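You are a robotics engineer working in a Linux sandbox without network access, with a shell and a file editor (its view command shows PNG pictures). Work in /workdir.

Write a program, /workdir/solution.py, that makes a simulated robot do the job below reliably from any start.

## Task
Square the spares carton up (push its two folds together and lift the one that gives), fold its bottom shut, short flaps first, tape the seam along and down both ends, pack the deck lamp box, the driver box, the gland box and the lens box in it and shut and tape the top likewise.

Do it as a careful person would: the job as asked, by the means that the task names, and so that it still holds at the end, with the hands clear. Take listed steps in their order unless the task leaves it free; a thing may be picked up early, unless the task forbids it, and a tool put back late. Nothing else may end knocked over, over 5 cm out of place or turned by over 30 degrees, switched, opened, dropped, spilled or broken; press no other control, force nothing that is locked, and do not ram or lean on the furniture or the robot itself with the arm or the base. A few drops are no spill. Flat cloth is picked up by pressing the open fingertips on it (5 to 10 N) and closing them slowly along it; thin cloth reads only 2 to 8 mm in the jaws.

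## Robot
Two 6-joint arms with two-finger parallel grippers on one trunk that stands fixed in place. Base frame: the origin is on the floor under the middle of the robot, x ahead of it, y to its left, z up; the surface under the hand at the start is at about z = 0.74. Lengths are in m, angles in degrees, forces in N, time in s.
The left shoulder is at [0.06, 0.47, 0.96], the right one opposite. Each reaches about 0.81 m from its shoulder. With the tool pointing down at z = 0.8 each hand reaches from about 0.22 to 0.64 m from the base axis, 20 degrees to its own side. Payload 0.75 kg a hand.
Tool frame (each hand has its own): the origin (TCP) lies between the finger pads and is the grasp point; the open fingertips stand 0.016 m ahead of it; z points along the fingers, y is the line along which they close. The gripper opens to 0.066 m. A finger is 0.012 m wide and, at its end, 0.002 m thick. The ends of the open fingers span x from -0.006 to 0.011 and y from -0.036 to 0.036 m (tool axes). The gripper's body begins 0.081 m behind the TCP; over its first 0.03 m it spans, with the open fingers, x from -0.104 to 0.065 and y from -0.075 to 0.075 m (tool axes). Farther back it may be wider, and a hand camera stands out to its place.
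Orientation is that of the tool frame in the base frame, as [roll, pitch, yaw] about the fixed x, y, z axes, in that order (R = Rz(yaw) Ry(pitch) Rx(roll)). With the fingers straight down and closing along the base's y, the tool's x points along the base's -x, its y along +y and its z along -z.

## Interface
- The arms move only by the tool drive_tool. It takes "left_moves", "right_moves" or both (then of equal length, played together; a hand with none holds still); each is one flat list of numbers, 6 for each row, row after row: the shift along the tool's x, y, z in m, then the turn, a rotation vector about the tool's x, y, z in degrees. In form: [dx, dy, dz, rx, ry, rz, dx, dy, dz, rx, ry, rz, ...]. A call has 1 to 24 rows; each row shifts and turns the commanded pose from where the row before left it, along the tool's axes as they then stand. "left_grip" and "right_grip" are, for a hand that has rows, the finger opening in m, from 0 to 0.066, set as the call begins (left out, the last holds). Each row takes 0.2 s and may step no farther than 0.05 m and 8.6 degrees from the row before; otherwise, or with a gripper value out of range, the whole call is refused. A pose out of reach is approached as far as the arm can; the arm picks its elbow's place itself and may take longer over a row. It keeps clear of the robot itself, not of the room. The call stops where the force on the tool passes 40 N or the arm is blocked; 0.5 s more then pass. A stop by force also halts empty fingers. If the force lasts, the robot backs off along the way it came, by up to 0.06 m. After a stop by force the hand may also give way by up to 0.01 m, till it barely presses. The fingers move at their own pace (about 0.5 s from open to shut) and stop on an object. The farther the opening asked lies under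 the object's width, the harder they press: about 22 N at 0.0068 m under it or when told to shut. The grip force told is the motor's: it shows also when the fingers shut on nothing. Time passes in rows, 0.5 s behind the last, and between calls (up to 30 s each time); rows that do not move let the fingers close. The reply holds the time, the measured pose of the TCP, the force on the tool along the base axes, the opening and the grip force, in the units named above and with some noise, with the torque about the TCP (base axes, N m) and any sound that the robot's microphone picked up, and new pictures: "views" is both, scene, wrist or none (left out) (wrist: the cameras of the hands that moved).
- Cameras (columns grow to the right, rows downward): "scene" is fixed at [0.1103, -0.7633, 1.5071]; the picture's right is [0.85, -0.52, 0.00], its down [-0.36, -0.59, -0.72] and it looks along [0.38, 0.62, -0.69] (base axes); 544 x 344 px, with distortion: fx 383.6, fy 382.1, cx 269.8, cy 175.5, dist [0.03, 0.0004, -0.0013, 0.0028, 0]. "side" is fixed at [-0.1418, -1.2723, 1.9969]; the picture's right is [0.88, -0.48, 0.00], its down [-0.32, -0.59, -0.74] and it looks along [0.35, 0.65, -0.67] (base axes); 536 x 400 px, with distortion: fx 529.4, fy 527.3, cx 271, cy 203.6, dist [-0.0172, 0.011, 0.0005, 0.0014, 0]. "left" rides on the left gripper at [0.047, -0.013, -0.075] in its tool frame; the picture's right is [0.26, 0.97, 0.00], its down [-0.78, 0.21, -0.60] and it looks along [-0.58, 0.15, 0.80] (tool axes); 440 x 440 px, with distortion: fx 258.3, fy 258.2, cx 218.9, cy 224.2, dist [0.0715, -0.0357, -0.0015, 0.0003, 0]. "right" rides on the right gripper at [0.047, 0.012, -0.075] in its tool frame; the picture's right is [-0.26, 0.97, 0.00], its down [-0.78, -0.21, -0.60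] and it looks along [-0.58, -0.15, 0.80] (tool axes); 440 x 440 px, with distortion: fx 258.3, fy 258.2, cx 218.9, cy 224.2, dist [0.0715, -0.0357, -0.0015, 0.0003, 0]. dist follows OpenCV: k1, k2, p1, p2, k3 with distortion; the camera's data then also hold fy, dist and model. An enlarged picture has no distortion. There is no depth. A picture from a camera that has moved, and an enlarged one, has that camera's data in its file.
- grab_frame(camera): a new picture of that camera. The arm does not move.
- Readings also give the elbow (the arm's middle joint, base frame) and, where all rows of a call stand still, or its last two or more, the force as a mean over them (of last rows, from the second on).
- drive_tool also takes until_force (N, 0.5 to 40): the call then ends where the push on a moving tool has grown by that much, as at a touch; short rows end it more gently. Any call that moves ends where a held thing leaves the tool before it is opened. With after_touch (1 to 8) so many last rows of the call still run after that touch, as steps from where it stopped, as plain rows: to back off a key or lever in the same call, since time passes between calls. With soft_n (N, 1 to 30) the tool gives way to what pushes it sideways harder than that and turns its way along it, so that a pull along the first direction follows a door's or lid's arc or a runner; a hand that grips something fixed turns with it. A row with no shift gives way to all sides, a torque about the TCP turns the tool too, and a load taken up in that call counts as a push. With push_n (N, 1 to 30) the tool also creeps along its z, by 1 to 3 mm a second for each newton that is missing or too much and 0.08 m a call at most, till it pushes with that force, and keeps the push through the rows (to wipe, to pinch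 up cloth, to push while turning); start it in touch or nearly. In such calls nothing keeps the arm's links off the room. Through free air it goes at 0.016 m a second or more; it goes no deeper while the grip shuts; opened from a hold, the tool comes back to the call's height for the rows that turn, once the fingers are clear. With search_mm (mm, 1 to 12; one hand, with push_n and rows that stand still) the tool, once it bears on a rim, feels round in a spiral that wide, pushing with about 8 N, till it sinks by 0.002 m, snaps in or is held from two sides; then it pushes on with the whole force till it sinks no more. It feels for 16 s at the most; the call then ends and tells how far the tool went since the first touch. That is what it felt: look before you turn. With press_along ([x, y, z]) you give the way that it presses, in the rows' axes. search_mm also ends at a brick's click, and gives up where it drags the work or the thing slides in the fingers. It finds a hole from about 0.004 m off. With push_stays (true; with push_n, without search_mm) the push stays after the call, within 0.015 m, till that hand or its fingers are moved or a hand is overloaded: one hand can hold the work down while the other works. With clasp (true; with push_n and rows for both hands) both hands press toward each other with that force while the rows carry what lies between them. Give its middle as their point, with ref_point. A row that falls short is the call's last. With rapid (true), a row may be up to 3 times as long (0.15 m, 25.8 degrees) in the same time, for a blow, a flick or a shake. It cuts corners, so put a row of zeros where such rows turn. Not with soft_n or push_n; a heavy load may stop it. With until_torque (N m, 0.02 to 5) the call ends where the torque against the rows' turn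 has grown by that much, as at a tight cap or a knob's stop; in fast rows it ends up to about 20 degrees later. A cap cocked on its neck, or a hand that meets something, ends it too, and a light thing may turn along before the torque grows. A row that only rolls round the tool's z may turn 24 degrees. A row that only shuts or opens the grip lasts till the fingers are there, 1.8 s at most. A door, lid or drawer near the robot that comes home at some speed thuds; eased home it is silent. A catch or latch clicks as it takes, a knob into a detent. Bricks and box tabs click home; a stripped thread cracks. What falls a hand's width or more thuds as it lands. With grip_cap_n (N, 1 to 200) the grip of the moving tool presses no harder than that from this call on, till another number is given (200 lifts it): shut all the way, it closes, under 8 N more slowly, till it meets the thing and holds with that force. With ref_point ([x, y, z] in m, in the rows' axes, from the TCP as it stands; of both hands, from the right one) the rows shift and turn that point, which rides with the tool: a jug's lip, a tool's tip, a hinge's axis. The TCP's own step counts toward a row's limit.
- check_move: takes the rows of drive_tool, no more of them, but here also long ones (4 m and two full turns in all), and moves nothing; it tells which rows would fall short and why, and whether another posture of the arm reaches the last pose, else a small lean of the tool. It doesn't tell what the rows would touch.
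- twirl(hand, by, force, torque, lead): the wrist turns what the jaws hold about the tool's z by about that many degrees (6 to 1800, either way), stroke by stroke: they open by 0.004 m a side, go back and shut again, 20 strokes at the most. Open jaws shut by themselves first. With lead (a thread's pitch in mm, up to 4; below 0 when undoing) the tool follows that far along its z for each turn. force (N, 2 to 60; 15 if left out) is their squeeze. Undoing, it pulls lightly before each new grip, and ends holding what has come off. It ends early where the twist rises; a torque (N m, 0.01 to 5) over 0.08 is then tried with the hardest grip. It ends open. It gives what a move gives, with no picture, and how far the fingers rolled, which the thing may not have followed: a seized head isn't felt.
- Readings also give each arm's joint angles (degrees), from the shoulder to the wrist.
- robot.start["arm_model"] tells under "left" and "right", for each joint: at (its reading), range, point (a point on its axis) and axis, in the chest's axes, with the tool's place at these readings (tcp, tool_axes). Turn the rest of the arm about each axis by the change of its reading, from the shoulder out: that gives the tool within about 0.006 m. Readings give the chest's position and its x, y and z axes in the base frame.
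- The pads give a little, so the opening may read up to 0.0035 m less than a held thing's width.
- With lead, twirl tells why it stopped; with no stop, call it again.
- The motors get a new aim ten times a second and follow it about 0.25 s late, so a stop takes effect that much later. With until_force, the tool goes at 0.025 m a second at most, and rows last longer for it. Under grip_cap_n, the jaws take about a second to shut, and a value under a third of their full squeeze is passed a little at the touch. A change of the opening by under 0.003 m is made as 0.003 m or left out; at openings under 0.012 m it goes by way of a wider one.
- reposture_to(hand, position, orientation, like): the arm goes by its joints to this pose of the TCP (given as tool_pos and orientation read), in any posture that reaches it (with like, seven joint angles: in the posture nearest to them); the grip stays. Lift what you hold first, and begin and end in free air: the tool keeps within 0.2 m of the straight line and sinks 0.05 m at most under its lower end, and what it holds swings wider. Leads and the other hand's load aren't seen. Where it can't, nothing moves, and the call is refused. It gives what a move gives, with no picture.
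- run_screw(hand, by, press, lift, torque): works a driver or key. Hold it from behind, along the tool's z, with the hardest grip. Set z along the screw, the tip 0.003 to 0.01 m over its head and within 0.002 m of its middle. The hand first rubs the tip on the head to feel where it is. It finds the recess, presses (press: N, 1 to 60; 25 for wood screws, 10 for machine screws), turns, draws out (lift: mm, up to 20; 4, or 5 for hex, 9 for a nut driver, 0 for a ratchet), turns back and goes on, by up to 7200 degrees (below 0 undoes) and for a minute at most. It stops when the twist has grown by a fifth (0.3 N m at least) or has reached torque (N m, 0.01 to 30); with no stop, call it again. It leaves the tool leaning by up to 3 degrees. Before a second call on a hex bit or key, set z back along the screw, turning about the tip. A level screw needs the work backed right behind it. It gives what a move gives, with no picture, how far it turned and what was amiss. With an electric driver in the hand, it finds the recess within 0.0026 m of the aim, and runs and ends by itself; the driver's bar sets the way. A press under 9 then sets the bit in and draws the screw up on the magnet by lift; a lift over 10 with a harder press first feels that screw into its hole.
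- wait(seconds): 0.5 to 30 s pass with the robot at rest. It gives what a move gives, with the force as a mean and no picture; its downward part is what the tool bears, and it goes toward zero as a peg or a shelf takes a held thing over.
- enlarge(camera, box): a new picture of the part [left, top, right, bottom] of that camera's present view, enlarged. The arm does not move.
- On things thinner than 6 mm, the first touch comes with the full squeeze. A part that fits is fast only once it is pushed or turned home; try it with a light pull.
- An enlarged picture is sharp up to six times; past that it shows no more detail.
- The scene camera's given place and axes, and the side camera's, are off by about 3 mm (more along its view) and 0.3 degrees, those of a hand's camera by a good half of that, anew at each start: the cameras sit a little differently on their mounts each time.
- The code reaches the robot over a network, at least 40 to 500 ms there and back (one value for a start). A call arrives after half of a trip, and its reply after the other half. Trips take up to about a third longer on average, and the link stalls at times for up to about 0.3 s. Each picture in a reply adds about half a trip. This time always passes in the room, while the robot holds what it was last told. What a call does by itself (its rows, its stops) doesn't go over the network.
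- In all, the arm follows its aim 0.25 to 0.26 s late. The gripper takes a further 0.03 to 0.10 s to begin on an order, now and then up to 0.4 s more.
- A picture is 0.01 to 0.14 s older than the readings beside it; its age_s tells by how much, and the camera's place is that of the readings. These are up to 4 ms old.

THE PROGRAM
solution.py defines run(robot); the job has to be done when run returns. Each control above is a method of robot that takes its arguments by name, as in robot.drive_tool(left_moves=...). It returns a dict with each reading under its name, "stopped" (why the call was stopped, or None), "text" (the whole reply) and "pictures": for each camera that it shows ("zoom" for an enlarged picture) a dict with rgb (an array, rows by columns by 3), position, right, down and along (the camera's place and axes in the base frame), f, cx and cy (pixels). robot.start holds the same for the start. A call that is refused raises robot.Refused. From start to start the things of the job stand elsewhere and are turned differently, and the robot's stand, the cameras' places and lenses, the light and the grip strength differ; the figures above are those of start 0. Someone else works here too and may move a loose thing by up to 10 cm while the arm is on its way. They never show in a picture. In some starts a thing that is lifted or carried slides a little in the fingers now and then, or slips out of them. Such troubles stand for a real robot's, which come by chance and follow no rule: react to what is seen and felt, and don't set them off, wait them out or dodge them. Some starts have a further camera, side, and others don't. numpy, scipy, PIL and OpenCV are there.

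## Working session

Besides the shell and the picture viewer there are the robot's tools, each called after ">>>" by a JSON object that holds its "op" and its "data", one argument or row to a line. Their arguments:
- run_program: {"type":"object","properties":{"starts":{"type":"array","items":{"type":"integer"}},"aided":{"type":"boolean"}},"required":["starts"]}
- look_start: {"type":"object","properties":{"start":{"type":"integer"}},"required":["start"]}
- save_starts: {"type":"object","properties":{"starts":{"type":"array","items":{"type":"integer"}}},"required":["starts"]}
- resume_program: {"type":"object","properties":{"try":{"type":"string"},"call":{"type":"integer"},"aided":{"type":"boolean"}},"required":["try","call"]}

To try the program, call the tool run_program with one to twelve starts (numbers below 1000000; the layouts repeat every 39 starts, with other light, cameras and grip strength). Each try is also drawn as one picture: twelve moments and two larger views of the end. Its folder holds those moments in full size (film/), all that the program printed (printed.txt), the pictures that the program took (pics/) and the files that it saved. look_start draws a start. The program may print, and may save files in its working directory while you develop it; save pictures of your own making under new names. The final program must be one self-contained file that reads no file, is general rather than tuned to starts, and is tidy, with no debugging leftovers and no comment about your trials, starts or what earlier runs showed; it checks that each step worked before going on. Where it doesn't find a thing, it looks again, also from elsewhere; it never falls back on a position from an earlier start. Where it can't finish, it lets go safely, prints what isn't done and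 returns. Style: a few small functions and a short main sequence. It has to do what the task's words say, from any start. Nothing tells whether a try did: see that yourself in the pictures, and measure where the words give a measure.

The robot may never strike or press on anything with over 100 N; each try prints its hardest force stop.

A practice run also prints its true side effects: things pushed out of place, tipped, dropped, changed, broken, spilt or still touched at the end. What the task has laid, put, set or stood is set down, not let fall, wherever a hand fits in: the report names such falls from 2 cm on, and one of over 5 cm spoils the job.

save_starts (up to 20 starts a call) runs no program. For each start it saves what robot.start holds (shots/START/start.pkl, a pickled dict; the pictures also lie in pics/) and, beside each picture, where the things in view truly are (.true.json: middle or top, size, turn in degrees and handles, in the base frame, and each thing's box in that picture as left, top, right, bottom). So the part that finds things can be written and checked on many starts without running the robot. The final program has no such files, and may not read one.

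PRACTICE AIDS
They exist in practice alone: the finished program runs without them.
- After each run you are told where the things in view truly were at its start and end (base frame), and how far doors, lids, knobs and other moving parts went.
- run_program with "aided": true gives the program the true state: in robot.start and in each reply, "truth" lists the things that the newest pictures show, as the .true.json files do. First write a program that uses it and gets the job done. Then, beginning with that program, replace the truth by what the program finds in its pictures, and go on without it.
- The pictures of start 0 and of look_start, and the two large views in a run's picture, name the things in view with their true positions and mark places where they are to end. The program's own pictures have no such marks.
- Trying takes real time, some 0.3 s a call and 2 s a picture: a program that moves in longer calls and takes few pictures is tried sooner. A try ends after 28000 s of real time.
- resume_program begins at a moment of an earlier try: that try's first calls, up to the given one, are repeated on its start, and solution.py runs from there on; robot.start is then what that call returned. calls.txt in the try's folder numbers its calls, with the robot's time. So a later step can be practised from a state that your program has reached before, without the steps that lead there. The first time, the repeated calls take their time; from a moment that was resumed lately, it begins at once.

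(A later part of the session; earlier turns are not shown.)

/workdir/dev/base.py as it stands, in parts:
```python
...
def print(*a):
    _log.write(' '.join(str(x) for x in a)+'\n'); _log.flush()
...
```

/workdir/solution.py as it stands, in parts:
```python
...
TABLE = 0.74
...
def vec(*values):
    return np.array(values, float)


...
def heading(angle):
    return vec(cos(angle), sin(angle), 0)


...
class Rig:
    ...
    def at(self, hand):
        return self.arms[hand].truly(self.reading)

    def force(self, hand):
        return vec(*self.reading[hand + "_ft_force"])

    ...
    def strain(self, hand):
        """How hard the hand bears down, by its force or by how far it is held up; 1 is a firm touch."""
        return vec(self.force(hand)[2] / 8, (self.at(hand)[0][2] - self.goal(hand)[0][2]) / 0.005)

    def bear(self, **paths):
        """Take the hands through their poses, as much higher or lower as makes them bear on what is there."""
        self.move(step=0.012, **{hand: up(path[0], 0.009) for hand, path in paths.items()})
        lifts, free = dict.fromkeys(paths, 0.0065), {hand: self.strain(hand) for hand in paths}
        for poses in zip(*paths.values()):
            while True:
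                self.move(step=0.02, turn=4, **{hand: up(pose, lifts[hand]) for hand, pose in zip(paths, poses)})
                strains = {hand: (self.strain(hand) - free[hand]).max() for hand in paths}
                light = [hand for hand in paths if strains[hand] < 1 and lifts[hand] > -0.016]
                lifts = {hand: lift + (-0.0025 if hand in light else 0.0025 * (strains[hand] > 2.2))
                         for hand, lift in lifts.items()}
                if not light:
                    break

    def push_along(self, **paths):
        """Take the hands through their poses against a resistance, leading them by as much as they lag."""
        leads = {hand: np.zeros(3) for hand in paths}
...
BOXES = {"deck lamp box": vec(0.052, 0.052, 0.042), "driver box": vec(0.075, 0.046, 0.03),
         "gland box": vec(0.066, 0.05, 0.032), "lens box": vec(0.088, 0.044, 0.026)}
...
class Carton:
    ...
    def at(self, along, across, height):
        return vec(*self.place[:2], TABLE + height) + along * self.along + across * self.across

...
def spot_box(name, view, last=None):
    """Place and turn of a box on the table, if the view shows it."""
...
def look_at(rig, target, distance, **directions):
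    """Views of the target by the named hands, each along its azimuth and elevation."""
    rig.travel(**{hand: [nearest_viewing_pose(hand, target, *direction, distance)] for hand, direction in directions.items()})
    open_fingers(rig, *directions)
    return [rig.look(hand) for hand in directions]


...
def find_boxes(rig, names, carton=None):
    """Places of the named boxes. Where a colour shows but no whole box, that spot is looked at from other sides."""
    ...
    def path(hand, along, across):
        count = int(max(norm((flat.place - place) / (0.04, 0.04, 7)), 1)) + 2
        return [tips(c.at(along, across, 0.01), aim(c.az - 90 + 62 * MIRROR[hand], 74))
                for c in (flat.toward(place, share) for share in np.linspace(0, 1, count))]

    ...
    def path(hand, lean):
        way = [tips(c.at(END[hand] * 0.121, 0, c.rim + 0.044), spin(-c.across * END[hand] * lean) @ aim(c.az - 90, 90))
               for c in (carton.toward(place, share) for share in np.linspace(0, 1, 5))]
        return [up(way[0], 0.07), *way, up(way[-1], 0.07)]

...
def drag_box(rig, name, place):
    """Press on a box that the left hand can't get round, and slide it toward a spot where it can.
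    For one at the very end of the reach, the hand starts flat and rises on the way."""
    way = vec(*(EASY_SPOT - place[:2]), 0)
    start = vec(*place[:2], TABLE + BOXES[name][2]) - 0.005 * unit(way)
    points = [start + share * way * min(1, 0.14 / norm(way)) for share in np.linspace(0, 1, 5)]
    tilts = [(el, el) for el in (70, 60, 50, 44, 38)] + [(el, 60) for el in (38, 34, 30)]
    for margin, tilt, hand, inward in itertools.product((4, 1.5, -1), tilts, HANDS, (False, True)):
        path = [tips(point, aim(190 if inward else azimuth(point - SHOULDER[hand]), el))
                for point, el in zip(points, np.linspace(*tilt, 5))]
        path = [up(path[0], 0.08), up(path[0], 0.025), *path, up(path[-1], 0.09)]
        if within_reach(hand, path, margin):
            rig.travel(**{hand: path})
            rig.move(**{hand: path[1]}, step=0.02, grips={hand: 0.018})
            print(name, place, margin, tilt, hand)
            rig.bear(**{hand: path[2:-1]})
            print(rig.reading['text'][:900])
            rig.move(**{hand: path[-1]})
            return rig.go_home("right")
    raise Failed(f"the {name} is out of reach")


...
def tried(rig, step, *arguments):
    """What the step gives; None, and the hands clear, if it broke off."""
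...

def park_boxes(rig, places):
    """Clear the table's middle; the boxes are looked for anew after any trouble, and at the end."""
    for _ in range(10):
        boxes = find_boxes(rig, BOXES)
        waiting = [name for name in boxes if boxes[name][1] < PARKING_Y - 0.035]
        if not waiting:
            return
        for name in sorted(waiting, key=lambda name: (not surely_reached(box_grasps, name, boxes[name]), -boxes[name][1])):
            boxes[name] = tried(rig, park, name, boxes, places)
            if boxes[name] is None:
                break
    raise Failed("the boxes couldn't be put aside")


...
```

>>> {"op": "run_program", "data": {
  "starts": [1106],
  "aided": true
}}

```text
start 1106: the program ran to its end; ended at 216 s after 113 calls; force stops 0; side effects: none; picture: runs/102_start1106/film.png
truly, at the start (base frame, m): spares carton middle [0.386, -0.14, 0.742], turned -53.0 degrees; deck lamp box middle [0.598, 0.063, 0.761], turned 60.0 degrees; spares carton inside top [0.35, -0.166, 0.818], turned -53.0 degrees; driver box middle [0.596, -0.05, 0.755], turned -23.0 degrees; gland box middle [0.398, 0.214, 0.756], turned 122.0 degrees; lens box middle [0.497, 0.059, 0.753], turned 24.0 degrees; spares carton back bottom flap middle [0.404, -0.313, 0.751], turned to 0.0 degrees (shut 90.0, open 0.0); spares carton back wall middle [0.475, -0.26, 0.751], turned to 178.0 degrees (shut 90.0, open 0.0); spares carton front bottom flap middle [0.315, -0.192, 0.742], turned to 0.0 degrees (shut 90.0, open 0.0); spares carton left bottom flap middle [0.297, -0.162, 0.748], turned to 0.0 degrees (shut 90.0, open 0.0); spares carton left wall middle [0.365, -0.111, 0.748], turned to 2.0 degrees (shut 90.0, open 0.0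); spares carton back top flap middle [0.547, -0.207, 0.751], turned to 0.0 degrees (shut 90.0, open 0.0); spares carton front top flap middle [0.457, -0.087, 0.742], turned to 0.0 degrees (shut 90.0, open 0.0); spares carton left top flap middle [0.433, -0.061, 0.748], turned to 0.0 degrees (shut 90.0, open 0.0); red tape gun middle [0.521, -0.571, 0.769], turned 31.0 degrees
truly, at the end (base frame, m): spares carton middle [0.386, -0.14, 0.742], turned -53.0 degrees; deck lamp box middle [0.379, 0.281, 0.761], turned 1.0 degrees; spares carton inside top [0.35, -0.166, 0.818], turned -53.0 degrees; driver box middle [0.543, 0.29, 0.755], turned -89.0 degrees; gland box middle [0.299, 0.287, 0.756], turned 0.0 degrees; lens box middle [0.462, 0.288, 0.753], turned -90.0 degrees; spares carton back bottom flap middle [0.404, -0.313, 0.751], turned to 0.0 degrees (shut 90.0, open 0.0); spares carton back wall middle [0.475, -0.26, 0.751], turned to 178.0 degrees (shut 90.0, open 0.0); spares carton front bottom flap middle [0.315, -0.192, 0.742], turned to 0.0 degrees (shut 90.0, open 0.0); spares carton left bottom flap middle [0.297, -0.162, 0.748], turned to 0.0 degrees (shut 90.0, open 0.0); spares carton left wall middle [0.365, -0.111, 0.748], turned to 2.0 degrees (shut 90.0, open 0.0); spares carton back top flap middle [0.547, -0.207, 0.751], turned to 0.0 degrees (shut 90.0, open 0.0); spares carton right top flap middle [0.564, -0.237, 0.744], turned to -0.0 degrees (shut 90.0, open 0.0); red tape gun middle [0.521, -0.571, 0.769], turned 31.0 degrees; spares carton front top flap middle [0.457, -0.087, 0.742], turned to 0.0 degrees (shut 90.0, open 0.0); spares carton left top flap middle [0.433, -0.061, 0.748], turned to 0.0 degrees (shut 90.0, open 0.0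)
truly, parts that move: spares carton back bottom flap turns from 90 (shut) to 0 (open) degrees: 0 at the start, 0 to 0 on the way, 0 at the end; spares carton back wall turns from 90 (shut) to 0 (open) degrees: 178 at the start, 178 to 178 on the way, 178 at the end; spares carton front bottom flap turns from 90 (shut) to 0 (open) degrees: 0 at the start, 0 to 0 on the way, 0 at the end; spares carton left bottom flap turns from 90 (shut) to 0 (open) degrees: 0 at the start, 0 to 0 on the way, 0 at the end; spares carton left wall turns from 90 (shut) to 0 (open) degrees: 2 at the start, 2 to 2 on the way, 2 at the end; spares carton back top flap turns from 90 (shut) to 0 (open) degrees: 0 at the start, 0 to 0 on the way, 0 at the end; spares carton front top flap turns from 90 (shut) to 0 (open) degrees: 0 at the start, 0 to 0 on the way, 0 at the end; spares carton left top flap turns from 90 (shut) to 0 (open) degrees: 0 at the start, 0 to 0 on the way, 0 at the end
Broke off: the fingers missed the lens box.
driver box [ 5.90747014e-01 -5.06243220e-02  1.58358679e+02] 4 (60, 60) right
t: 175.9
left_tool_pos: [0.4633, 0.2884, 0.8707]
left_orientation: [178.7, -1.8, 91.4]
left_ft_force: [1.2, -0.8, -2.1]
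left_ft_torque: [-0.03, -0.06, -0.04]
left_width: 0.0659
left_gripper_force: 0.0
left_joint angles: [25.3, 23.8, 0.0, 94.0, -2.6, 61.9, -62.2]
left_elbow: [0.2189, 0.3948, 1.21]
right_tool_pos: [0.4981, 0.0572, 0.7916]
right_orientation: [-178.2, 32.6, -128.7]
right_ft_force: [-6.4, -8.9, 2.5]
right_ft_torque: [0.05, 0.0, 0.02]
right_width: 0.018
right_gripper_force: 0.4
right_joint angles: [50.7, 61.5, 0.0, 46.1, -2.4, 39.9, 1.4]
right_elbow: [0.2452, -0.244, 1.0511]
right joints allow a turn about the tool's z of: [170.0, -170.0]
chest position: [-0.0001, 0.0, 0.9601]
chest axes: [[1.0, 0.0, 0.0], [0.0, 1.0, 0.0], [0.0, 0.0, 1.0]]
```

```bash
cd /workdir; sed -n 48,80p runs/101_start1106/calls.txt | tr '\n' ';'; sed -n '/^class Rig/,/    def call/p' solution.py | head -30; sed -n '/^def calibrate/,/^def /p' solution.py
```

```text
48 96.7 s drive_tool;49 98.6 s drive_tool;50 100.1 s drive_tool;51 101.6 s drive_tool;52 104.5 s drive_tool;53 107.4 s drive_tool;54 110.6 s drive_tool;55 112.5 s drive_tool;56 112.9 s grab_frame;57 117.2 s drive_tool;58 117.5 s grab_frame;59 120.0 s drive_tool;60 121.8 s drive_tool;61 123.3 s drive_tool;62 127.5 s drive_tool;63 129.7 s drive_tool;64 131.5 s drive_tool;65 133.1 s drive_tool;66 134.7 s drive_tool;67 136.2 s drive_tool;68 139.2 s drive_tool;69 141.5 s drive_tool;70 142.0 s grab_frame;71 145.2 s drive_tool;72 145.6 s grab_frame;73 147.6 s drive_tool;74 149.1 s drive_tool;75 151.2 s drive_tool;76 151.7 s grab_frame;77 154.8 s drive_tool;78 155.2 s grab_frame;79 157.5 s drive_tool;80 159.1 s drive_tool;class Rig:
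    """Both arms, moved through poses in the base frame."""

    def __init__(self, robot):
        self.robot, self.reading, self.heard = robot, robot.start, ""
        self.arms = {hand: Arm(hand, robot.start) for hand in HANDS}

    def call(self, name, **arguments):
def calibrate(rig):
    """Find the flat carton and, from pictures of it, how far the arms truly are from their readings."""
    for hand in HANDS:
        rig.reposture(hand, HOME[hand])
    for az, el in ((20, 66), (45, 60), (0, 60)):
        rig.reposture("right", viewing_pose("right", vec(0.38, -0.28, TABLE), az, el, 0, 0.47))
        place, views = spot_flat([rig.look("right")]), []
        for hand in ("right", "left"):
            for pose in viewpoints(hand, flat_middle(place), 6):
                rig.reposture(hand, pose)
                views.append(rig.look(hand))
            rig.reposture(hand, HOME[hand])
        good = [view for view in views if loose_fit(view, place) > 0.85]
        *errors, place, agreeing = arm_errors(good, place)
        if all(sum(view.hand == hand for view in itertools.compress(good, agreeing)) >= 4 for hand in HANDS):
            for hand, values in zip(HANDS, errors):
                rig.arms[hand].errors = values
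                rig.arms[hand].reset(rig.reading)
            return place
    raise Failed("the flat carton wasn't found")


# ------------------------------------------------------------------ things

LYING, BOTTOM_UP, ON_SIDE, UPRIGHT = range(4)
MIDDLE_HEIGHT = (0.077, 0.127, 0.077, 0.053)
BOXES = {"deck lamp box": vec(0.052, 0.052, 0.042), "driver box": vec(0.075, 0.046, 0.03),
         "gland box": vec(0.066, 0.05, 0.032), "lens box": vec(0.088, 0.044, 0.026)}
GUN_HEIGHT, ROLLER, GUN_GRASP = TABLE + 0.029, vec(0.1415, -0.05, 0), tips(vec(-0.042, -0.018, -0.023), aim(0, 95, 180))
END = {"left": 1, "right": -1}
PARKING_Y = 0.285


class Places:
    """Where the work is done: x, y and the carton's heading; farther out where the table's edge is."""

    def __init__(self, edge):
        out = max(edge - 0.18, 0) / 2
        self.squaring, self.bottom_up, self.on_side, self.upright, self.packing = out * X + (
            (0.33, -0.03, 90), (0.335, -0.05, 90), (0.355, -0.06, 95), (0.335, -0.04, 95), (0.335, 0.035, 100))
        self.taping = vec(0.32, -0.146, 114) + out * vec(0.92, 0.38, 150)
        self.parking = np.arange(max(edge + 0.045, 0.285), 0.605, 0.002)


class Carton:
    """Where the carton is, and how many quarter turns it has made about its long side."""

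    def __init__(self, stance, x, y, az, shear=0.0, *flaps):
        self.stance, self.place, self.az, self.shear, self.flaps = stance, vec(x, y, az), az, shear, flaps or (0, 0, 0, 0)
        self.along, self.across = heading(az), heading(az - 90)
        self.rim = MIDDLE_HEIGHT[stance] + 0.05

    def at(self, along, across, height):
        return vec(*self.place[:2], TABLE + height) + along * self.along + across * self.across

    def near(self, place, tolerance):
        return norm((self.place - place) / tolerance) < 1

    def folded(self, short, far, near):
        return Carton(self.stance, *self.place, 0, short, short, far, near)

    def model(self):
        across, rise = (self.along * sin(self.shear) + axis * cos(self.shear) for axis in (self.across, Z))
        if self.stance in (LYING, ON_SIDE):
            width = 0.254 if self.stance == LYING else 0.179
            return block(self.at(0, width / 2 - 0.127, 0) + 0.0775 * rise,
                         np.column_stack([self.along, self.across, rise]), (0.229, width, 0.155))
        hinges = [(end * 0.113 * self.along, 0.074 * across) for end in (1, -1)]
        hinges += [(end * 0.077 * across, 0.112 * self.along) for end in (1, -1)]
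        flaps = [panel(self.at(0, 0, self.rim) + out - half, 2 * half, FLAP * (Z * cos(angle) - unit(out) * sin(angle)))
                 for (out, half), angle in zip(hinges, self.flaps)]
        body = block(self.at(0, 0, self.rim / 2 + 0.001), np.column_stack([self.along, across, Z]),
                     (0.229, 0.155, self.rim + 0.002))
        return np.concatenate([body, flaps])

    def toward(self, place, share):
        return Carton(self.stance, *(self.place + share * (vec(*place) - self.place)))


def gun_model(middle, axes):
```

>>> {"op": "resume_program", "data": {
  "try": "101_start1106",
  "call": 79,
  "aided": true
}}

```text
start 1106: the program ran to its end; ended at 589 s after 275 calls; force stops 0; side effects: none; picture: runs/103_start1106/film.png
truly, at the start (base frame, m): spares carton middle [0.386, -0.14, 0.742], turned -53.0 degrees; deck lamp box middle [0.598, 0.063, 0.761], turned 60.0 degrees; spares carton inside top [0.35, -0.166, 0.818], turned -53.0 degrees; driver box middle [0.596, -0.05, 0.755], turned -23.0 degrees; gland box middle [0.398, 0.214, 0.756], turned 122.0 degrees; lens box middle [0.497, 0.059, 0.753], turned 24.0 degrees; spares carton back bottom flap middle [0.404, -0.313, 0.751], turned to 0.0 degrees (shut 90.0, open 0.0); spares carton back wall middle [0.475, -0.26, 0.751], turned to 178.0 degrees (shut 90.0, open 0.0); spares carton front bottom flap middle [0.315, -0.192, 0.742], turned to 0.0 degrees (shut 90.0, open 0.0); spares carton left bottom flap middle [0.297, -0.162, 0.748], turned to 0.0 degrees (shut 90.0, open 0.0); spares carton left wall middle [0.365, -0.111, 0.748], turned to 2.0 degrees (shut 90.0, open 0.0); spares carton back top flap middle [0.547, -0.207, 0.751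], turned to 0.0 degrees (shut 90.0, open 0.0); spares carton front top flap middle [0.457, -0.087, 0.742], turned to 0.0 degrees (shut 90.0, open 0.0); spares carton left top flap middle [0.433, -0.061, 0.748], turned to 0.0 degrees (shut 90.0, open 0.0); red tape gun middle [0.521, -0.571, 0.769], turned 31.0 degrees
truly, at the end (base frame, m): spares carton middle [0.386, -0.14, 0.742], turned -53.0 degrees; deck lamp box middle [0.669, 0.04, 0.761], turned 53.0 degrees; spares carton inside top [0.35, -0.166, 0.818], turned -53.0 degrees; driver box middle [0.596, -0.05, 0.755], turned -23.0 degrees; gland box middle [0.3, 0.286, 0.756], turned 0.0 degrees; lens box middle [0.382, 0.287, 0.753], turned -89.0 degrees; spares carton left top flap middle [0.433, -0.061, 0.748], turned to 0.0 degrees (shut 90.0, open 0.0); spares carton front top flap middle [0.457, -0.087, 0.742], turned to 0.0 degrees (shut 90.0, open 0.0); spares carton left wall middle [0.365, -0.111, 0.748], turned to 2.0 degrees (shut 90.0, open 0.0); spares carton back bottom flap middle [0.404, -0.313, 0.751], turned to 0.0 degrees (shut 90.0, open 0.0); spares carton back top flap middle [0.547, -0.207, 0.751], turned to 0.0 degrees (shut 90.0, open 0.0)
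truly, parts that move: spares carton back bottom flap turns from 90 (shut) to 0 (open) degrees: 0 at the start, 0 to 0 on the way, 0 at the end; spares carton back wall turns from 90 (shut) to 0 (open) degrees: 178 at the start, 178 to 178 on the way, 178 at the end; spares carton front bottom flap turns from 90 (shut) to 0 (open) degrees: 0 at the start, 0 to 0 on the way, 0 at the end; spares carton left bottom flap turns from 90 (shut) to 0 (open) degrees: 0 at the start, 0 to 0 on the way, 0 at the end; spares carton left wall turns from 90 (shut) to 0 (open) degrees: 2 at the start, 2 to 2 on the way, 2 at the end; spares carton back top flap turns from 90 (shut) to 0 (open) degrees: 0 at the start, 0 to 0 on the way, 0 at the end; spares carton front top flap turns from 90 (shut) to 0 (open) degrees: 0 at the start, 0 to 0 on the way, 0 at the end; spares carton left top flap turns from 90 (shut) to 0 (open) degrees: 0 at the start, 0 to 0 on the way, 0 at the end
1, -3.9]
left_ft_torque: [0.1, 0.06, 0.0]
left_width: 0.018
left_gripper_force: 0.0
left_joint angles: [38.3, 44.7, 0.0, 96.9, -3.7, -13.9, 4.6]
left_elbow: [0.2591, 0.3131, 1.131]
right_tool_pos: [0.3388, -0.3546, 1.0029]
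right_orientation: [-178.5, 12.4, -159.4]
right_ft_force: [-0.5, -0.1, 0.2]
right_ft_torque: [0.01, 0.01, 0.01]
right_width: 0.0659
right_gripper_force: 0.1
right_joint angles: [24.0, -17.5, 0.0, 120.2, -2.5, 65.1, 4.3]
right_elbow: [0.0302, -0.483, 1.2639]
left joints allow a turn about the tool's z of: [180.0, -170.0]
chest position: [-0.0001, 0.0, 0.9601]
chest axes: [[1.0, 0.0, 0.0], [0.0, 1.0, 0.0], [0.0, 0.0, 1.0]]
deck lamp box [6.64597985e-01 3.77885283e-02 2.23773466e+02] 4 (34, 60) left
t: 540.9
left_tool_pos: [0.5372, 0.0962, 0.7778]
left_orientation: [179.8, 30.2, 142.7]
left_ft_force: [6.1, -4.5, -3.1]
left_ft_torque: [-0.08, -0.1, 0.02]
left_width: 0.0176
left_gripper_force: 0.1
left_joint angles: [38.3, 46.9, 0.0, 77.9, -1.8, 25.1, 2.5]
left_elbow: [0.2639, 0.3089, 1.122]
right_tool_pos: [0.3388, -0.3546, 1.0029]
right_orientation: [-178.5, 12.4, -159.4]
right_ft_force: [-0.2, -0.1, 0.4]
right_ft_torque: [-0.02, -0.02, 0.01]
right_width: 0.0659
right_gripper_force: 0.1
right_joint angles: [24.0, -17.5, 0.0, 120.2, -2.5, 65.1, 4.3]
right_elbow: [0.0302, -0.483, 1.2639]
left joints allow a turn about the tool's z of: [180.0, -170.0]
chest position: [-0.0001, 0.0, 0.9601]
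chest axes: [[1.0, 0.0, 0.0], [0.0, 1.0, 0.0], [0.0, 0.0, 1.0]]
deck lamp box [6.60741382e-01 4.01002701e-02 2.23537245e+02] 4 (38, 38) left
t: 576.7
left_tool_pos: [0.526, 0.0958, 0.7745]
left_orientation: [-178.4, 51.9, 142.6]
left_ft_force: [4.7, -3.6, -4.5]
left_ft_torque: [0.1, 0.08, 0.01]
left_width: 0.0184
left_gripper_force: 0.0
left_joint angles: [38.5, 44.6, 0.0, 96.7, -3.4, -13.3, 3.9]
left_elbow: [0.258, 0.3121, 1.1319]
right_tool_pos: [0.3388, -0.3546, 1.0029]
right_orientation: [-178.5, 12.4, -159.4]
right_ft_force: [-0.4, 0.3, -0.8]
right_ft_torque: [-0.02, 0.04, -0.01]
right_width: 0.0659
right_gripper_force: 0.0
right_joint angles: [24.0, -17.5, 0.0, 120.2, -2.5, 65.1, 4.3]
right_elbow: [0.0302, -0.483, 1.2639]
left joints allow a turn about the tool's z of: [180.0, -170.0]
chest position: [-0.0001, 0.0, 0.9601]
chest axes: [[1.0, 0.0, 0.0], [0.0, 1.0, 0.0], [0.0, 0.0, 1.0]]
Gave up: the boxes couldn't be put aside. Not done: squaring the carton up, shutting its bottom, taping its bottom, packing the boxes, shutting its top, taping its top.
```

```bash
cd /workdir; cp dev/final_101.py solution.py; grep -A4 "^deck lamp\|^Broke" runs/103_start1106/printed.txt | grep -v "^t:\|^--\|torque" | cut -c1-110 | head -50; ls runs/103_start1106/film | head -30; sed -n '/^def hand_points/,/^def /p' dev/body.py; sed -n '/    def command/,/^    def [a-z]/p' solution.py;  sed -n '/    def settle/,/^    def [a-z]/p' solution.py
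```

```text
deck lamp box [6.67552743e-01 4.01547329e-02 1.50071297e+02] 4 (34, 60) left
left_tool_pos: [0.5375, 0.0961, 0.7762]
left_orientation: [179.6, 30.2, 142.8]
left_ft_force: [6.8, -4.8, -4.5]
deck lamp box [6.67006344e-01 4.12837066e-02 1.51178360e+02] 4 (34, 60) left
left_tool_pos: [0.5381, 0.097, 0.7768]
left_orientation: [179.4, 30.0, 142.8]
left_ft_force: [6.8, -5.0, -4.3]
deck lamp box [6.68008378e-01 4.03812953e-02 2.40108510e+02] 4 (34, 60) left
left_tool_pos: [0.5387, 0.0979, 0.777]
left_orientation: [179.4, 30.3, 142.8]
left_ft_force: [5.9, -4.3, -4.1]
deck lamp box [6.65583730e-01 4.12421342e-02 1.48791994e+02] 4 (34, 60) left
left_tool_pos: [0.5376, 0.0975, 0.7764]
left_orientation: [179.4, 30.2, 142.8]
left_ft_force: [5.9, -4.6, -3.6]
deck lamp box [6.64827802e-01 4.18021940e-02 1.48922647e+02] 4 (38, 38) left
left_tool_pos: [0.5306, 0.097, 0.7733]
left_orientation: [-178.1, 52.0, 143.3]
left_ft_force: [5.6, -4.4, -4.1]
deck lamp box [6.69002485e-01 3.57473689e-02 2.24660861e+02] 1.5 (38, 38) left
left_tool_pos: [0.5358, 0.0918, 0.773]
left_orientation: [-178.6, 51.8, 142.7]
left_ft_force: [4.5, -3.3, -3.5]
deck lamp box [6.65041717e-01 3.78643829e-02 2.23178130e+02] 4 (34, 60) left
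left_tool_pos: [0.5382, 0.0959, 0.7768]
left_orientation: [179.6, 30.2, 142.7]
left_ft_force: [7.2, -4.6, -4.1]
deck lamp box [6.61026590e-01 3.98191452e-02 2.23884248e+02] 4 (38, 38) left
left_tool_pos: [0.527, 0.0972, 0.7736]
left_orientation: [-177.8, 52.2, 143.3]
left_ft_force: [5.1, -3.1, -3.9]
deck lamp box [6.64597985e-01 3.77885283e-02 2.23773466e+02] 4 (34, 60) left
left_tool_pos: [0.5372, 0.0962, 0.7778]
left_orientation: [179.8, 30.2, 142.7]
left_ft_force: [6.1, -4.5, -3.1]
deck lamp box [6.60741382e-01 4.01002701e-02 2.23537245e+02] 4 (38, 38) left
left_tool_pos: [0.526, 0.0958, 0.7745]
left_orientation: [-178.4, 51.9, 142.6]
left_ft_force: [4.7, -3.6, -4.5]
00_0s.png
01_27s.png
02_61s.png
03_84s.png
04_107s.png
05_142s.png
06_195s.png
07_246s.png
08_306s.png
09_379s.png
10_495s.png
11_589s.png
def hand_points(w=0.066,n=0.006): return np.vstack([box_points(b,n) for b in hand_boxes(w)])
def draw_boxes(im,view,pose,B,col=(0,255,0)):
    def command(self, pose, q=None):
        q = nearest_posture(self.hand, pose, self.q) if q is None else q
        if q is None:
            raise Failed(f"a place is out of the {self.hand} arm's reach")
        self.way = np.clip(self.way + (q - self.q) / 0.06, -1, 1)
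        self.goal, self.q = pose, q
        torque = gravity(self.hand, q, self.load)
        lead = self.way * (PLAY + PLAY_PER_LOAD * np.abs(torque)) - SAG * torque
        return moved(forward(self.hand, q + lead - self.errors[:6]), -self.errors[6:9])

    def row_to(self, pose):
    def settle(self, tolerance=0.002, **poses):
        """Take out what the readings still show between the hands and these poses."""
        for _ in range(2):
            errors = {hand: pose[0] - self.at(hand)[0] for hand, pose in poses.items()}
            errors = {hand: np.clip(e, (-0.015, -0.015, -0.003), 0.015) for hand, e in errors.items() if norm(e) > tolerance}
            if errors:
                self.shift(**errors)

    def strain(self, hand):
```

View /workdir/runs/103_start1106/film.png

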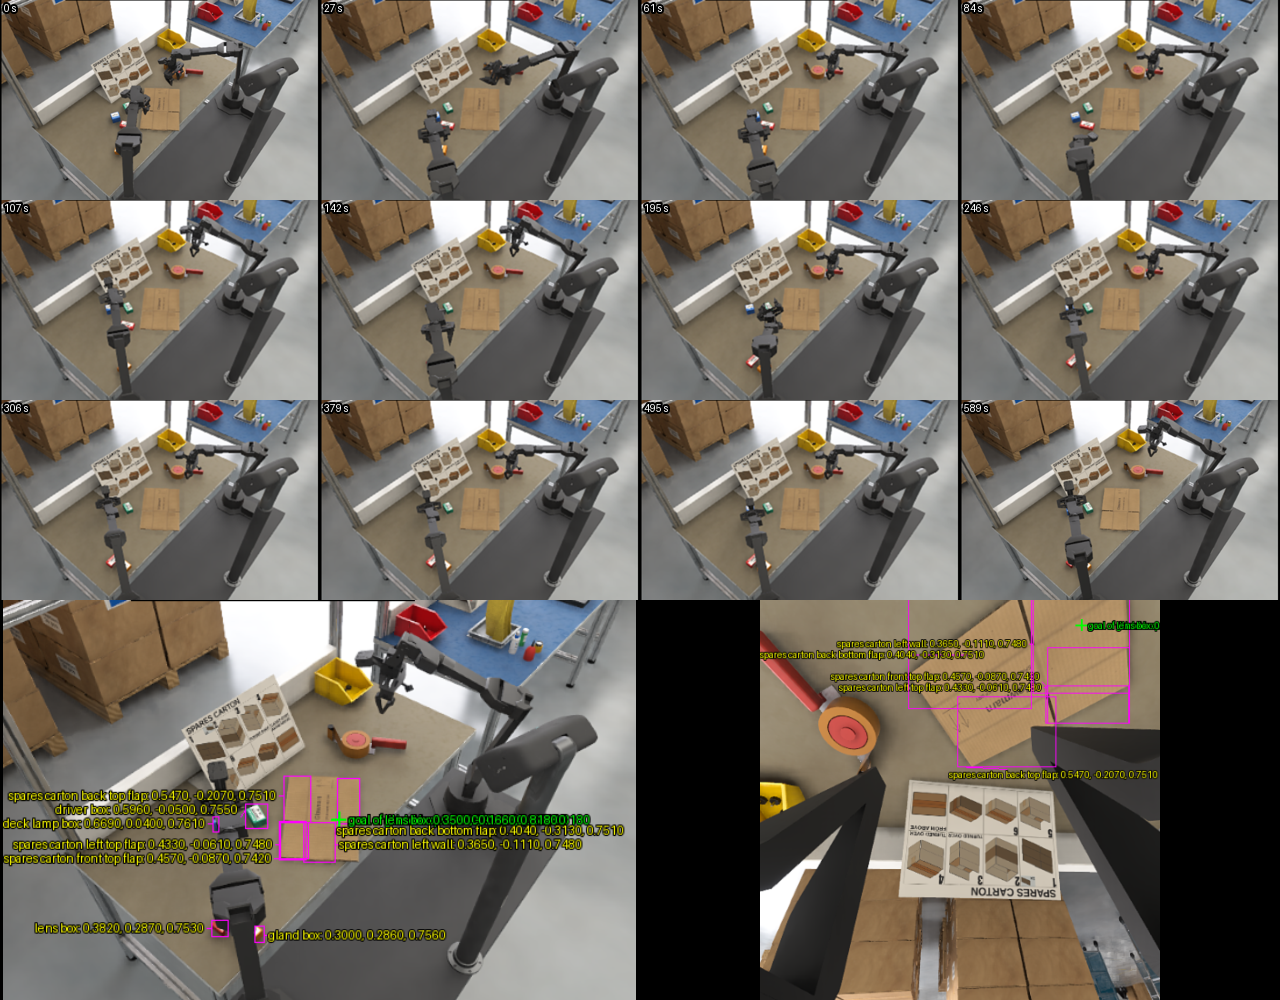

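```bash
cd /workdir; python3 - <<'E'
s=open('/workdir/dev/final_102.py').read()
s=s.replace("    park_boxes(rig, places)\n    yield","""    b = find_boxes(rig, BOXES)
    print(b)
    name = "deck lamp box"
    for off in (0, 0.012):
        view, = look_at(rig, vec(*b[name][:2], TABLE), 0.3, left=(-35, 50))
        p = spot_box(name, view, b[name]); print("closer", p)
        b[name] = b[name] if p is None else p
        tried(rig, drag_box, name, b[name] + vec(*heading(-30)[:2] * off, 0))
    return
    yield""")
s=s.replace("            rig.bear(**{hand: path[2:-1]})\n","            print(name, place, margin, tilt, hand)\n            rig.bear(**{hand: path[2:-1]})\n")
s=s.replace("""                light = [hand for hand in paths if strains[hand] < 1""","""                print(np.round(poses[0][0],3), round(lifts['left'],4), np.round(self.at('left')[0],3), np.round(self.strain('left') - free['left'],2), np.round(self.force('left'),1), self.reading['left_joint angles'][1])
                light = [hand for hand in paths if strains[hand] < 1""")
s=s.replace("""                if not light:
                    break
""","""                if not light:
                    r = self.robot.grab_frame(camera='left')
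                    print('truth', [(t['centre'], t['yaw'], t['tilt']) for t in r.get('truth', []) if t['name'] == 'deck lamp box'])
                    break
""")
open('/workdir/solution.py','w').write(s)
E
python3 -m py_compile solution.py; diff solution.py dev/final_102.py | head -40; sed -n '/^def hand_boxes/,/^def /p' dev/body.py
```

```text
343d342
<                 print(np.round(poses[0][0],3), round(lifts['left'],4), np.round(self.at('left')[0],3), np.round(self.strain('left') - free['left'],2), np.round(self.force('left'),1), self.reading['left_joint angles'][1])
348,349d346
<                     r = self.robot.grab_frame(camera='left')
<                     print('truth', [(t['centre'], t['yaw'], t['tilt']) for t in r.get('truth', []) if t['name'] == 'deck lamp box'])
1609d1605
<             print(name, place, margin, tilt, hand)
1848,1856c1844
<     b = find_boxes(rig, BOXES)
<     print(b)
<     name = "deck lamp box"
<     for off in (0, 0.012):
<         view, = look_at(rig, vec(*b[name][:2], TABLE), 0.3, left=(-35, 50))
<         p = spot_box(name, view, b[name]); print("closer", p)
<         b[name] = b[name] if p is None else p
<         tried(rig, drag_box, name, b[name] + vec(*heading(-30)[:2] * off, 0))
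<     return
---
>     park_boxes(rig, places)
def hand_boxes(w=0.066):
    B=[(-0.017,0.022,-0.076,0.076,-0.10,-0.076),(0.04,0.064,-0.024,0.024,-0.096,-0.072),(0.02,0.045,-0.012,0.012,-0.105,-0.092),
       (-0.11,-0.062,-0.022,0.022,-0.135,-0.098),(-0.07,-0.02,-0.018,0.018,-0.14,-0.115),(-0.032,0.032,-0.033,0.033,-0.17,-0.10),(-0.034,0.034,-0.04,0.04,-0.235,-0.17)]
    for s in (1,-1):
        for z0,z1,x0,x1,th in ((0.0,0.016,-0.006,0.011,0.005),(-0.025,0.0,-0.013,0.02,0.012),(-0.076,-0.025,-0.024,0.031,0.026)):
            B.append((x0,x1,*sorted((s*w/2,s*(w/2+th))),z0,z1))
    return B
def box_points(b,n=0.006):
```

>>> {"op": "resume_program", "data": {
  "try": "101_start1106",
  "call": 79,
  "aided": true
}}

```text
start 1106: the program ran to its end; ended at 297 s after 89 calls; force stops 0; side effects: none; picture: runs/104_start1106/film.png
truly, at the start (base frame, m): spares carton middle [0.386, -0.14, 0.742], turned -53.0 degrees; deck lamp box middle [0.598, 0.063, 0.761], turned 60.0 degrees; spares carton inside top [0.35, -0.166, 0.818], turned -53.0 degrees; driver box middle [0.596, -0.05, 0.755], turned -23.0 degrees; gland box middle [0.398, 0.214, 0.756], turned 122.0 degrees; lens box middle [0.497, 0.059, 0.753], turned 24.0 degrees; spares carton back bottom flap middle [0.404, -0.313, 0.751], turned to 0.0 degrees (shut 90.0, open 0.0); spares carton back wall middle [0.475, -0.26, 0.751], turned to 178.0 degrees (shut 90.0, open 0.0); spares carton front bottom flap middle [0.315, -0.192, 0.742], turned to 0.0 degrees (shut 90.0, open 0.0); spares carton left bottom flap middle [0.297, -0.162, 0.748], turned to 0.0 degrees (shut 90.0, open 0.0); spares carton left wall middle [0.365, -0.111, 0.748], turned to 2.0 degrees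 (shut 90.0, open 0.0); spares carton back top flap middle [0.547, -0.207, 0.751], turned to 0.0 degrees (shut 90.0, open 0.0); spares carton front top flap middle [0.457, -0.087, 0.742], turned to 0.0 degrees (shut 90.0, open 0.0); spares carton left top flap middle [0.433, -0.061, 0.748], turned to 0.0 degrees (shut 90.0, open 0.0); red tape gun middle [0.521, -0.571, 0.769], turned 31.0 degrees
truly, at the end (base frame, m): deck lamp box middle [0.678, 0.037, 0.761], turned 59.0 degrees; spares carton inside top [0.35, -0.166, 0.818], turned -53.0 degrees; driver box middle [0.596, -0.05, 0.755], turned -23.0 degrees; gland box middle [0.3, 0.286, 0.756], turned 0.0 degrees; lens box middle [0.382, 0.287, 0.753], turned -89.0 degrees; spares carton left top flap middle [0.433, -0.061, 0.748], turned to 0.0 degrees (shut 90.0, open 0.0); spares carton front top flap middle [0.457, -0.087, 0.742], turned to 0.0 degrees (shut 90.0, open 0.0); spares carton back bottom flap middle [0.404, -0.313, 0.751], turned to 0.0 degrees (shut 90.0, open 0.0); spares carton back wall middle [0.475, -0.26, 0.751], turned to 178.0 degrees (shut 90.0, open 0.0); spares carton front bottom flap middle [0.315, -0.192, 0.742], turned to 0.0 degrees (shut 90.0, open 0.0); spares carton left wall middle [0.365, -0.111, 0.748], turned to 2.0 degrees (shut 90.0, open 0.0); spares carton left bottom flap middle [0.297, -0.162, 0.748], turned to 0.0 degrees (shut 90.0, open 0.0); spares carton back top flap middle [0.547, -0.207, 0.751], turned to 0.0 degrees (shut 90.0, open 0.0); red tape gun middle [0.521, -0.571, 0.769], turned 31.0 degrees; leaflet middle [0.809, -0.228, 0.873], turned -92.0 degrees
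truly, parts that move: spares carton back bottom flap turns from 90 (shut) to 0 (open) degrees: 0 at the start, 0 to 0 on the way, 0 at the end; spares carton back wall turns from 90 (shut) to 0 (open) degrees: 178 at the start, 178 to 178 on the way, 178 at the end; spares carton front bottom flap turns from 90 (shut) to 0 (open) degrees: 0 at the start, 0 to 0 on the way, 0 at the end; spares carton left bottom flap turns from 90 (shut) to 0 (open) degrees: 0 at the start, 0 to 0 on the way, 0 at the end; spares carton left wall turns from 90 (shut) to 0 (open) degrees: 2 at the start, 2 to 2 on the way, 2 at the end; spares carton back top flap turns from 90 (shut) to 0 (open) degrees: 0 at the start, 0 to 0 on the way, 0 at the end; spares carton front top flap turns from 90 (shut) to 0 (open) degrees: 0 at the start, 0 to 0 on the way, 0 at the end; spares carton left top flap turns from 90 (shut) to 0 (open) degrees: 0 at the start, 0 to 0 on the way, 0 at the end
.3] 59.1
[0.63  0.058 0.792] -0.001 [0.631 0.055 0.794] [-0.14  0.39] [-5.8  3.3  2.3] 59.3
[0.63  0.058 0.792] -0.0035 [0.631 0.056 0.79 ] [-0.08  0.19] [-4.7  3.2  2.8] 59.6
[0.63  0.058 0.792] -0.006 [0.63  0.056 0.787] [-0.09  0.09] [-5.4  4.2  2.7] 59.8
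[0.63  0.058 0.792] -0.0085 [0.631 0.056 0.787] [-0.16  0.45] [-3.7  3.6  2.1] 60.0
[0.63  0.058 0.792] -0.011 [0.63  0.056 0.783] [-0.2   0.19] [-5.7  3.9  1.8] 60.3
[0.63  0.058 0.792] -0.0135 [0.63  0.056 0.781] [-0.19  0.35] [-5.4  3.4  1.9] 60.6
[0.63  0.058 0.792] -0.016 [0.63  0.057 0.776] [-0.1  -0.11] [-6.9  6.3  2.6] 61.1
truth [([0.676, 0.038, 0.761], 59.0, 0)]
[0.6   0.072 0.793] -0.016 [0.6   0.071 0.777] [-0.9 -0.4] [ 7.2 -6.1 -3.8] 55.6
truth [([0.676, 0.038, 0.761], 59.0, 0)]
[0.569 0.085 0.795] -0.016 [0.569 0.085 0.777] [-0.88 -0.53] [ 7.2 -4.7 -3.6] 51.0
truth [([0.676, 0.038, 0.761], 59.0, 0)]
[0.539 0.099 0.796] -0.016 [0.54  0.097 0.78 ] [-0.81 -0.18] [ 6.4 -4.6 -3.1] 47.3
truth [([0.676, 0.038, 0.761], 59.0, 0)]
closer [6.68555861e-01 4.10694788e-02 2.39111329e+02]
deck lamp box [6.78948166e-01 3.50694788e-02 2.39111329e+02] -1 (34, 60) left
[0.673 0.041 0.791] 0.0065 [0.674 0.038 0.802] [-0.06  0.38] [-5.5  4.5  2.4] 69.7
[0.673 0.041 0.791] 0.004 [0.674 0.038 0.801] [0.03 0.68] [-5.2  5.2  3.1] 69.8
[0.673 0.041 0.791] 0.0015 [0.674 0.038 0.801] [-0.02  1.18] [-1.2  0.9  2.7] 69.9
truth [([0.676, 0.038, 0.761], 59.0, 0)]
[0.642 0.054 0.792] 0.0015 [0.646 0.053 0.801] [-0.64  0.92] [ 8.9 -6.9 -2.2] 61.9
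[0.642 0.054 0.792] -0.001 [0.644 0.055 0.798] [0.24 0.85] [-5.6  5.2  4.8] 61.8
[0.642 0.054 0.792] -0.0035 [0.645 0.053 0.798] [0.45 1.31] [-9.7  7.6  6.5] 62.2
truth [([0.678, 0.037, 0.761], 59.0, 0)]
[0.611 0.068 0.794] -0.0035 [0.613 0.067 0.791] [-0.75 -0.38] [ 8.4 -6.1 -3.1] 56.8
[0.611 0.068 0.794] -0.006 [0.612 0.066 0.791] [-0.25  0.15] [ 1.2 -0.9  0.9] 56.7
[0.611 0.068 0.794] -0.0085 [0.611 0.068 0.786] [-0.16 -0.4 ] [-5.7  5.4  1.6] 57.1
[0.611 0.068 0.794] -0.011 [0.612 0.066 0.785] [-0.02 -0.09] [-7.1  5.1  2.7] 57.5
[0.611 0.068 0.794] -0.0135 [0.611 0.066 0.781] [ 0.08 -0.33] [-6.7  5.2  3.5] 57.9
[0.611 0.068 0.794] -0.016 [0.612 0.066 0.779] [-0.08 -0.15] [-5.5  5.   2.3] 58.1
truth [([0.678, 0.037, 0.761], 59.0, 0)]
[0.58  0.081 0.795] -0.016 [0.583 0.08  0.779] [-0.82 -0.35] [ 7.4 -5.5 -3.7] 53.5
truth [([0.678, 0.037, 0.761], 59.0, 0)]
[0.549 0.095 0.796] -0.016 [0.55  0.094 0.779] [-0.76 -0.72] [ 5.5 -4.9 -3.2] 49.4
truth [([0.678, 0.037, 0.761], 59.0, 0)]
```

```bash
cd /workdir; cp solution.py dev/diag.py; cp dev/final_101.py solution.py; cat runs/104_start1106/printed.txt; python3 /tmp/ua.py 104_start1106 "N[-12:]" 6 0.6
```

```text
{'driver box': array([ 5.90243382e-01, -5.06644872e-02,  1.58037099e+02]), 'gland box': array([ 0.29880997,  0.28670784, 88.40868673]), 'deck lamp box': array([6.67413172e-01, 4.13356647e-02, 1.49758924e+02]), 'lens box': array([ 0.38112802,  0.289644  , 91.58785996])}
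closer [6.67995755e-01 3.82536011e-02 1.46907966e+02]
deck lamp box [6.67995755e-01 3.82536011e-02 1.46907966e+02] 4 (30, 60) left
[0.661 0.044 0.79 ] 0.0065 [0.665 0.044 0.8  ] [-0.06  0.52] [-5.6  5.2  2.9] 65.8
[0.661 0.044 0.79 ] 0.004 [0.665 0.044 0.8  ] [0.05 1.02] [-4.   5.1  3.8] 65.9
truth [([0.677, 0.037, 0.761], 58.0, 0)]
[0.63  0.058 0.792] 0.004 [0.632 0.057 0.795] [-1.15 -0.33] [ 7.4 -6.1 -5.8] 59.2
[0.63  0.058 0.792] 0.0015 [0.632 0.056 0.796] [-0.14  0.25] [-3.8  3.2  2.3] 59.1
[0.63  0.058 0.792] -0.001 [0.631 0.055 0.794] [-0.14  0.39] [-5.8  3.3  2.3] 59.3
[0.63  0.058 0.792] -0.0035 [0.631 0.056 0.79 ] [-0.08  0.19] [-4.7  3.2  2.8] 59.6
[0.63  0.058 0.792] -0.006 [0.63  0.056 0.787] [-0.09  0.09] [-5.4  4.2  2.7] 59.8
[0.63  0.058 0.792] -0.0085 [0.631 0.056 0.787] [-0.16  0.45] [-3.7  3.6  2.1] 60.0
[0.63  0.058 0.792] -0.011 [0.63  0.056 0.783] [-0.2   0.19] [-5.7  3.9  1.8] 60.3
[0.63  0.058 0.792] -0.0135 [0.63  0.056 0.781] [-0.19  0.35] [-5.4  3.4  1.9] 60.6
[0.63  0.058 0.792] -0.016 [0.63  0.057 0.776] [-0.1  -0.11] [-6.9  6.3  2.6] 61.1
truth [([0.676, 0.038, 0.761], 59.0, 0)]
[0.6   0.072 0.793] -0.016 [0.6   0.071 0.777] [-0.9 -0.4] [ 7.2 -6.1 -3.8] 55.6
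truth [([0.676, 0.038, 0.761], 59.0, 0)]
[0.569 0.085 0.795] -0.016 [0.569 0.085 0.777] [-0.88 -0.53] [ 7.2 -4.7 -3.6] 51.0
truth [([0.676, 0.038, 0.761], 59.0, 0)]
[0.539 0.099 0.796] -0.016 [0.54  0.097 0.78 ] [-0.81 -0.18] [ 6.4 -4.6 -3.1] 47.3
truth [([0.676, 0.038, 0.761], 59.0, 0)]
closer [6.68555861e-01 4.10694788e-02 2.39111329e+02]
deck lamp box [6.78948166e-01 3.50694788e-02 2.39111329e+02] -1 (34, 60) left
[0.673 0.041 0.791] 0.0065 [0.674 0.038 0.802] [-0.06  0.38] [-5.5  4.5  2.4] 69.7
[0.673 0.041 0.791] 0.004 [0.674 0.038 0.801] [0.03 0.68] [-5.2  5.2  3.1] 69.8
[0.673 0.041 0.791] 0.0015 [0.674 0.038 0.801] [-0.02  1.18] [-1.2  0.9  2.7] 69.9
truth [([0.676, 0.038, 0.761], 59.0, 0)]
[0.642 0.054 0.792] 0.0015 [0.646 0.053 0.801] [-0.64  0.92] [ 8.9 -6.9 -2.2] 61.9
[0.642 0.054 0.792] -0.001 [0.644 0.055 0.798] [0.24 0.85] [-5.6  5.2  4.8] 61.8
[0.642 0.054 0.792] -0.0035 [0.645 0.053 0.798] [0.45 1.31] [-9.7  7.6  6.5] 62.2
truth [([0.678, 0.037, 0.761], 59.0, 0)]
[0.611 0.068 0.794] -0.0035 [0.613 0.067 0.791] [-0.75 -0.38] [ 8.4 -6.1 -3.1] 56.8
[0.611 0.068 0.794] -0.006 [0.612 0.066 0.791] [-0.25  0.15] [ 1.2 -0.9  0.9] 56.7
[0.611 0.068 0.794] -0.0085 [0.611 0.068 0.786] [-0.16 -0.4 ] [-5.7  5.4  1.6] 57.1
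[0.611 0.068 0.794] -0.011 [0.612 0.066 0.785] [-0.02 -0.09] [-7.1  5.1  2.7] 57.5
[0.611 0.068 0.794] -0.0135 [0.611 0.066 0.781] [ 0.08 -0.33] [-6.7  5.2  3.5] 57.9
[0.611 0.068 0.794] -0.016 [0.612 0.066 0.779] [-0.08 -0.15] [-5.5  5.   2.3] 58.1
truth [([0.678, 0.037, 0.761], 59.0, 0)]
[0.58  0.081 0.795] -0.016 [0.583 0.08  0.779] [-0.82 -0.35] [ 7.4 -5.5 -3.7] 53.5
truth [([0.678, 0.037, 0.761], 59.0, 0)]
[0.549 0.095 0.796] -0.016 [0.55  0.094 0.779] [-0.76 -0.72] [ 5.5 -4.9 -3.2] 49.4
truth [([0.678, 0.037, 0.761], 59.0, 0)]
[148, 154, 165, 167, 169, 172, 177, 185, 189, 197, 199, 201]
```

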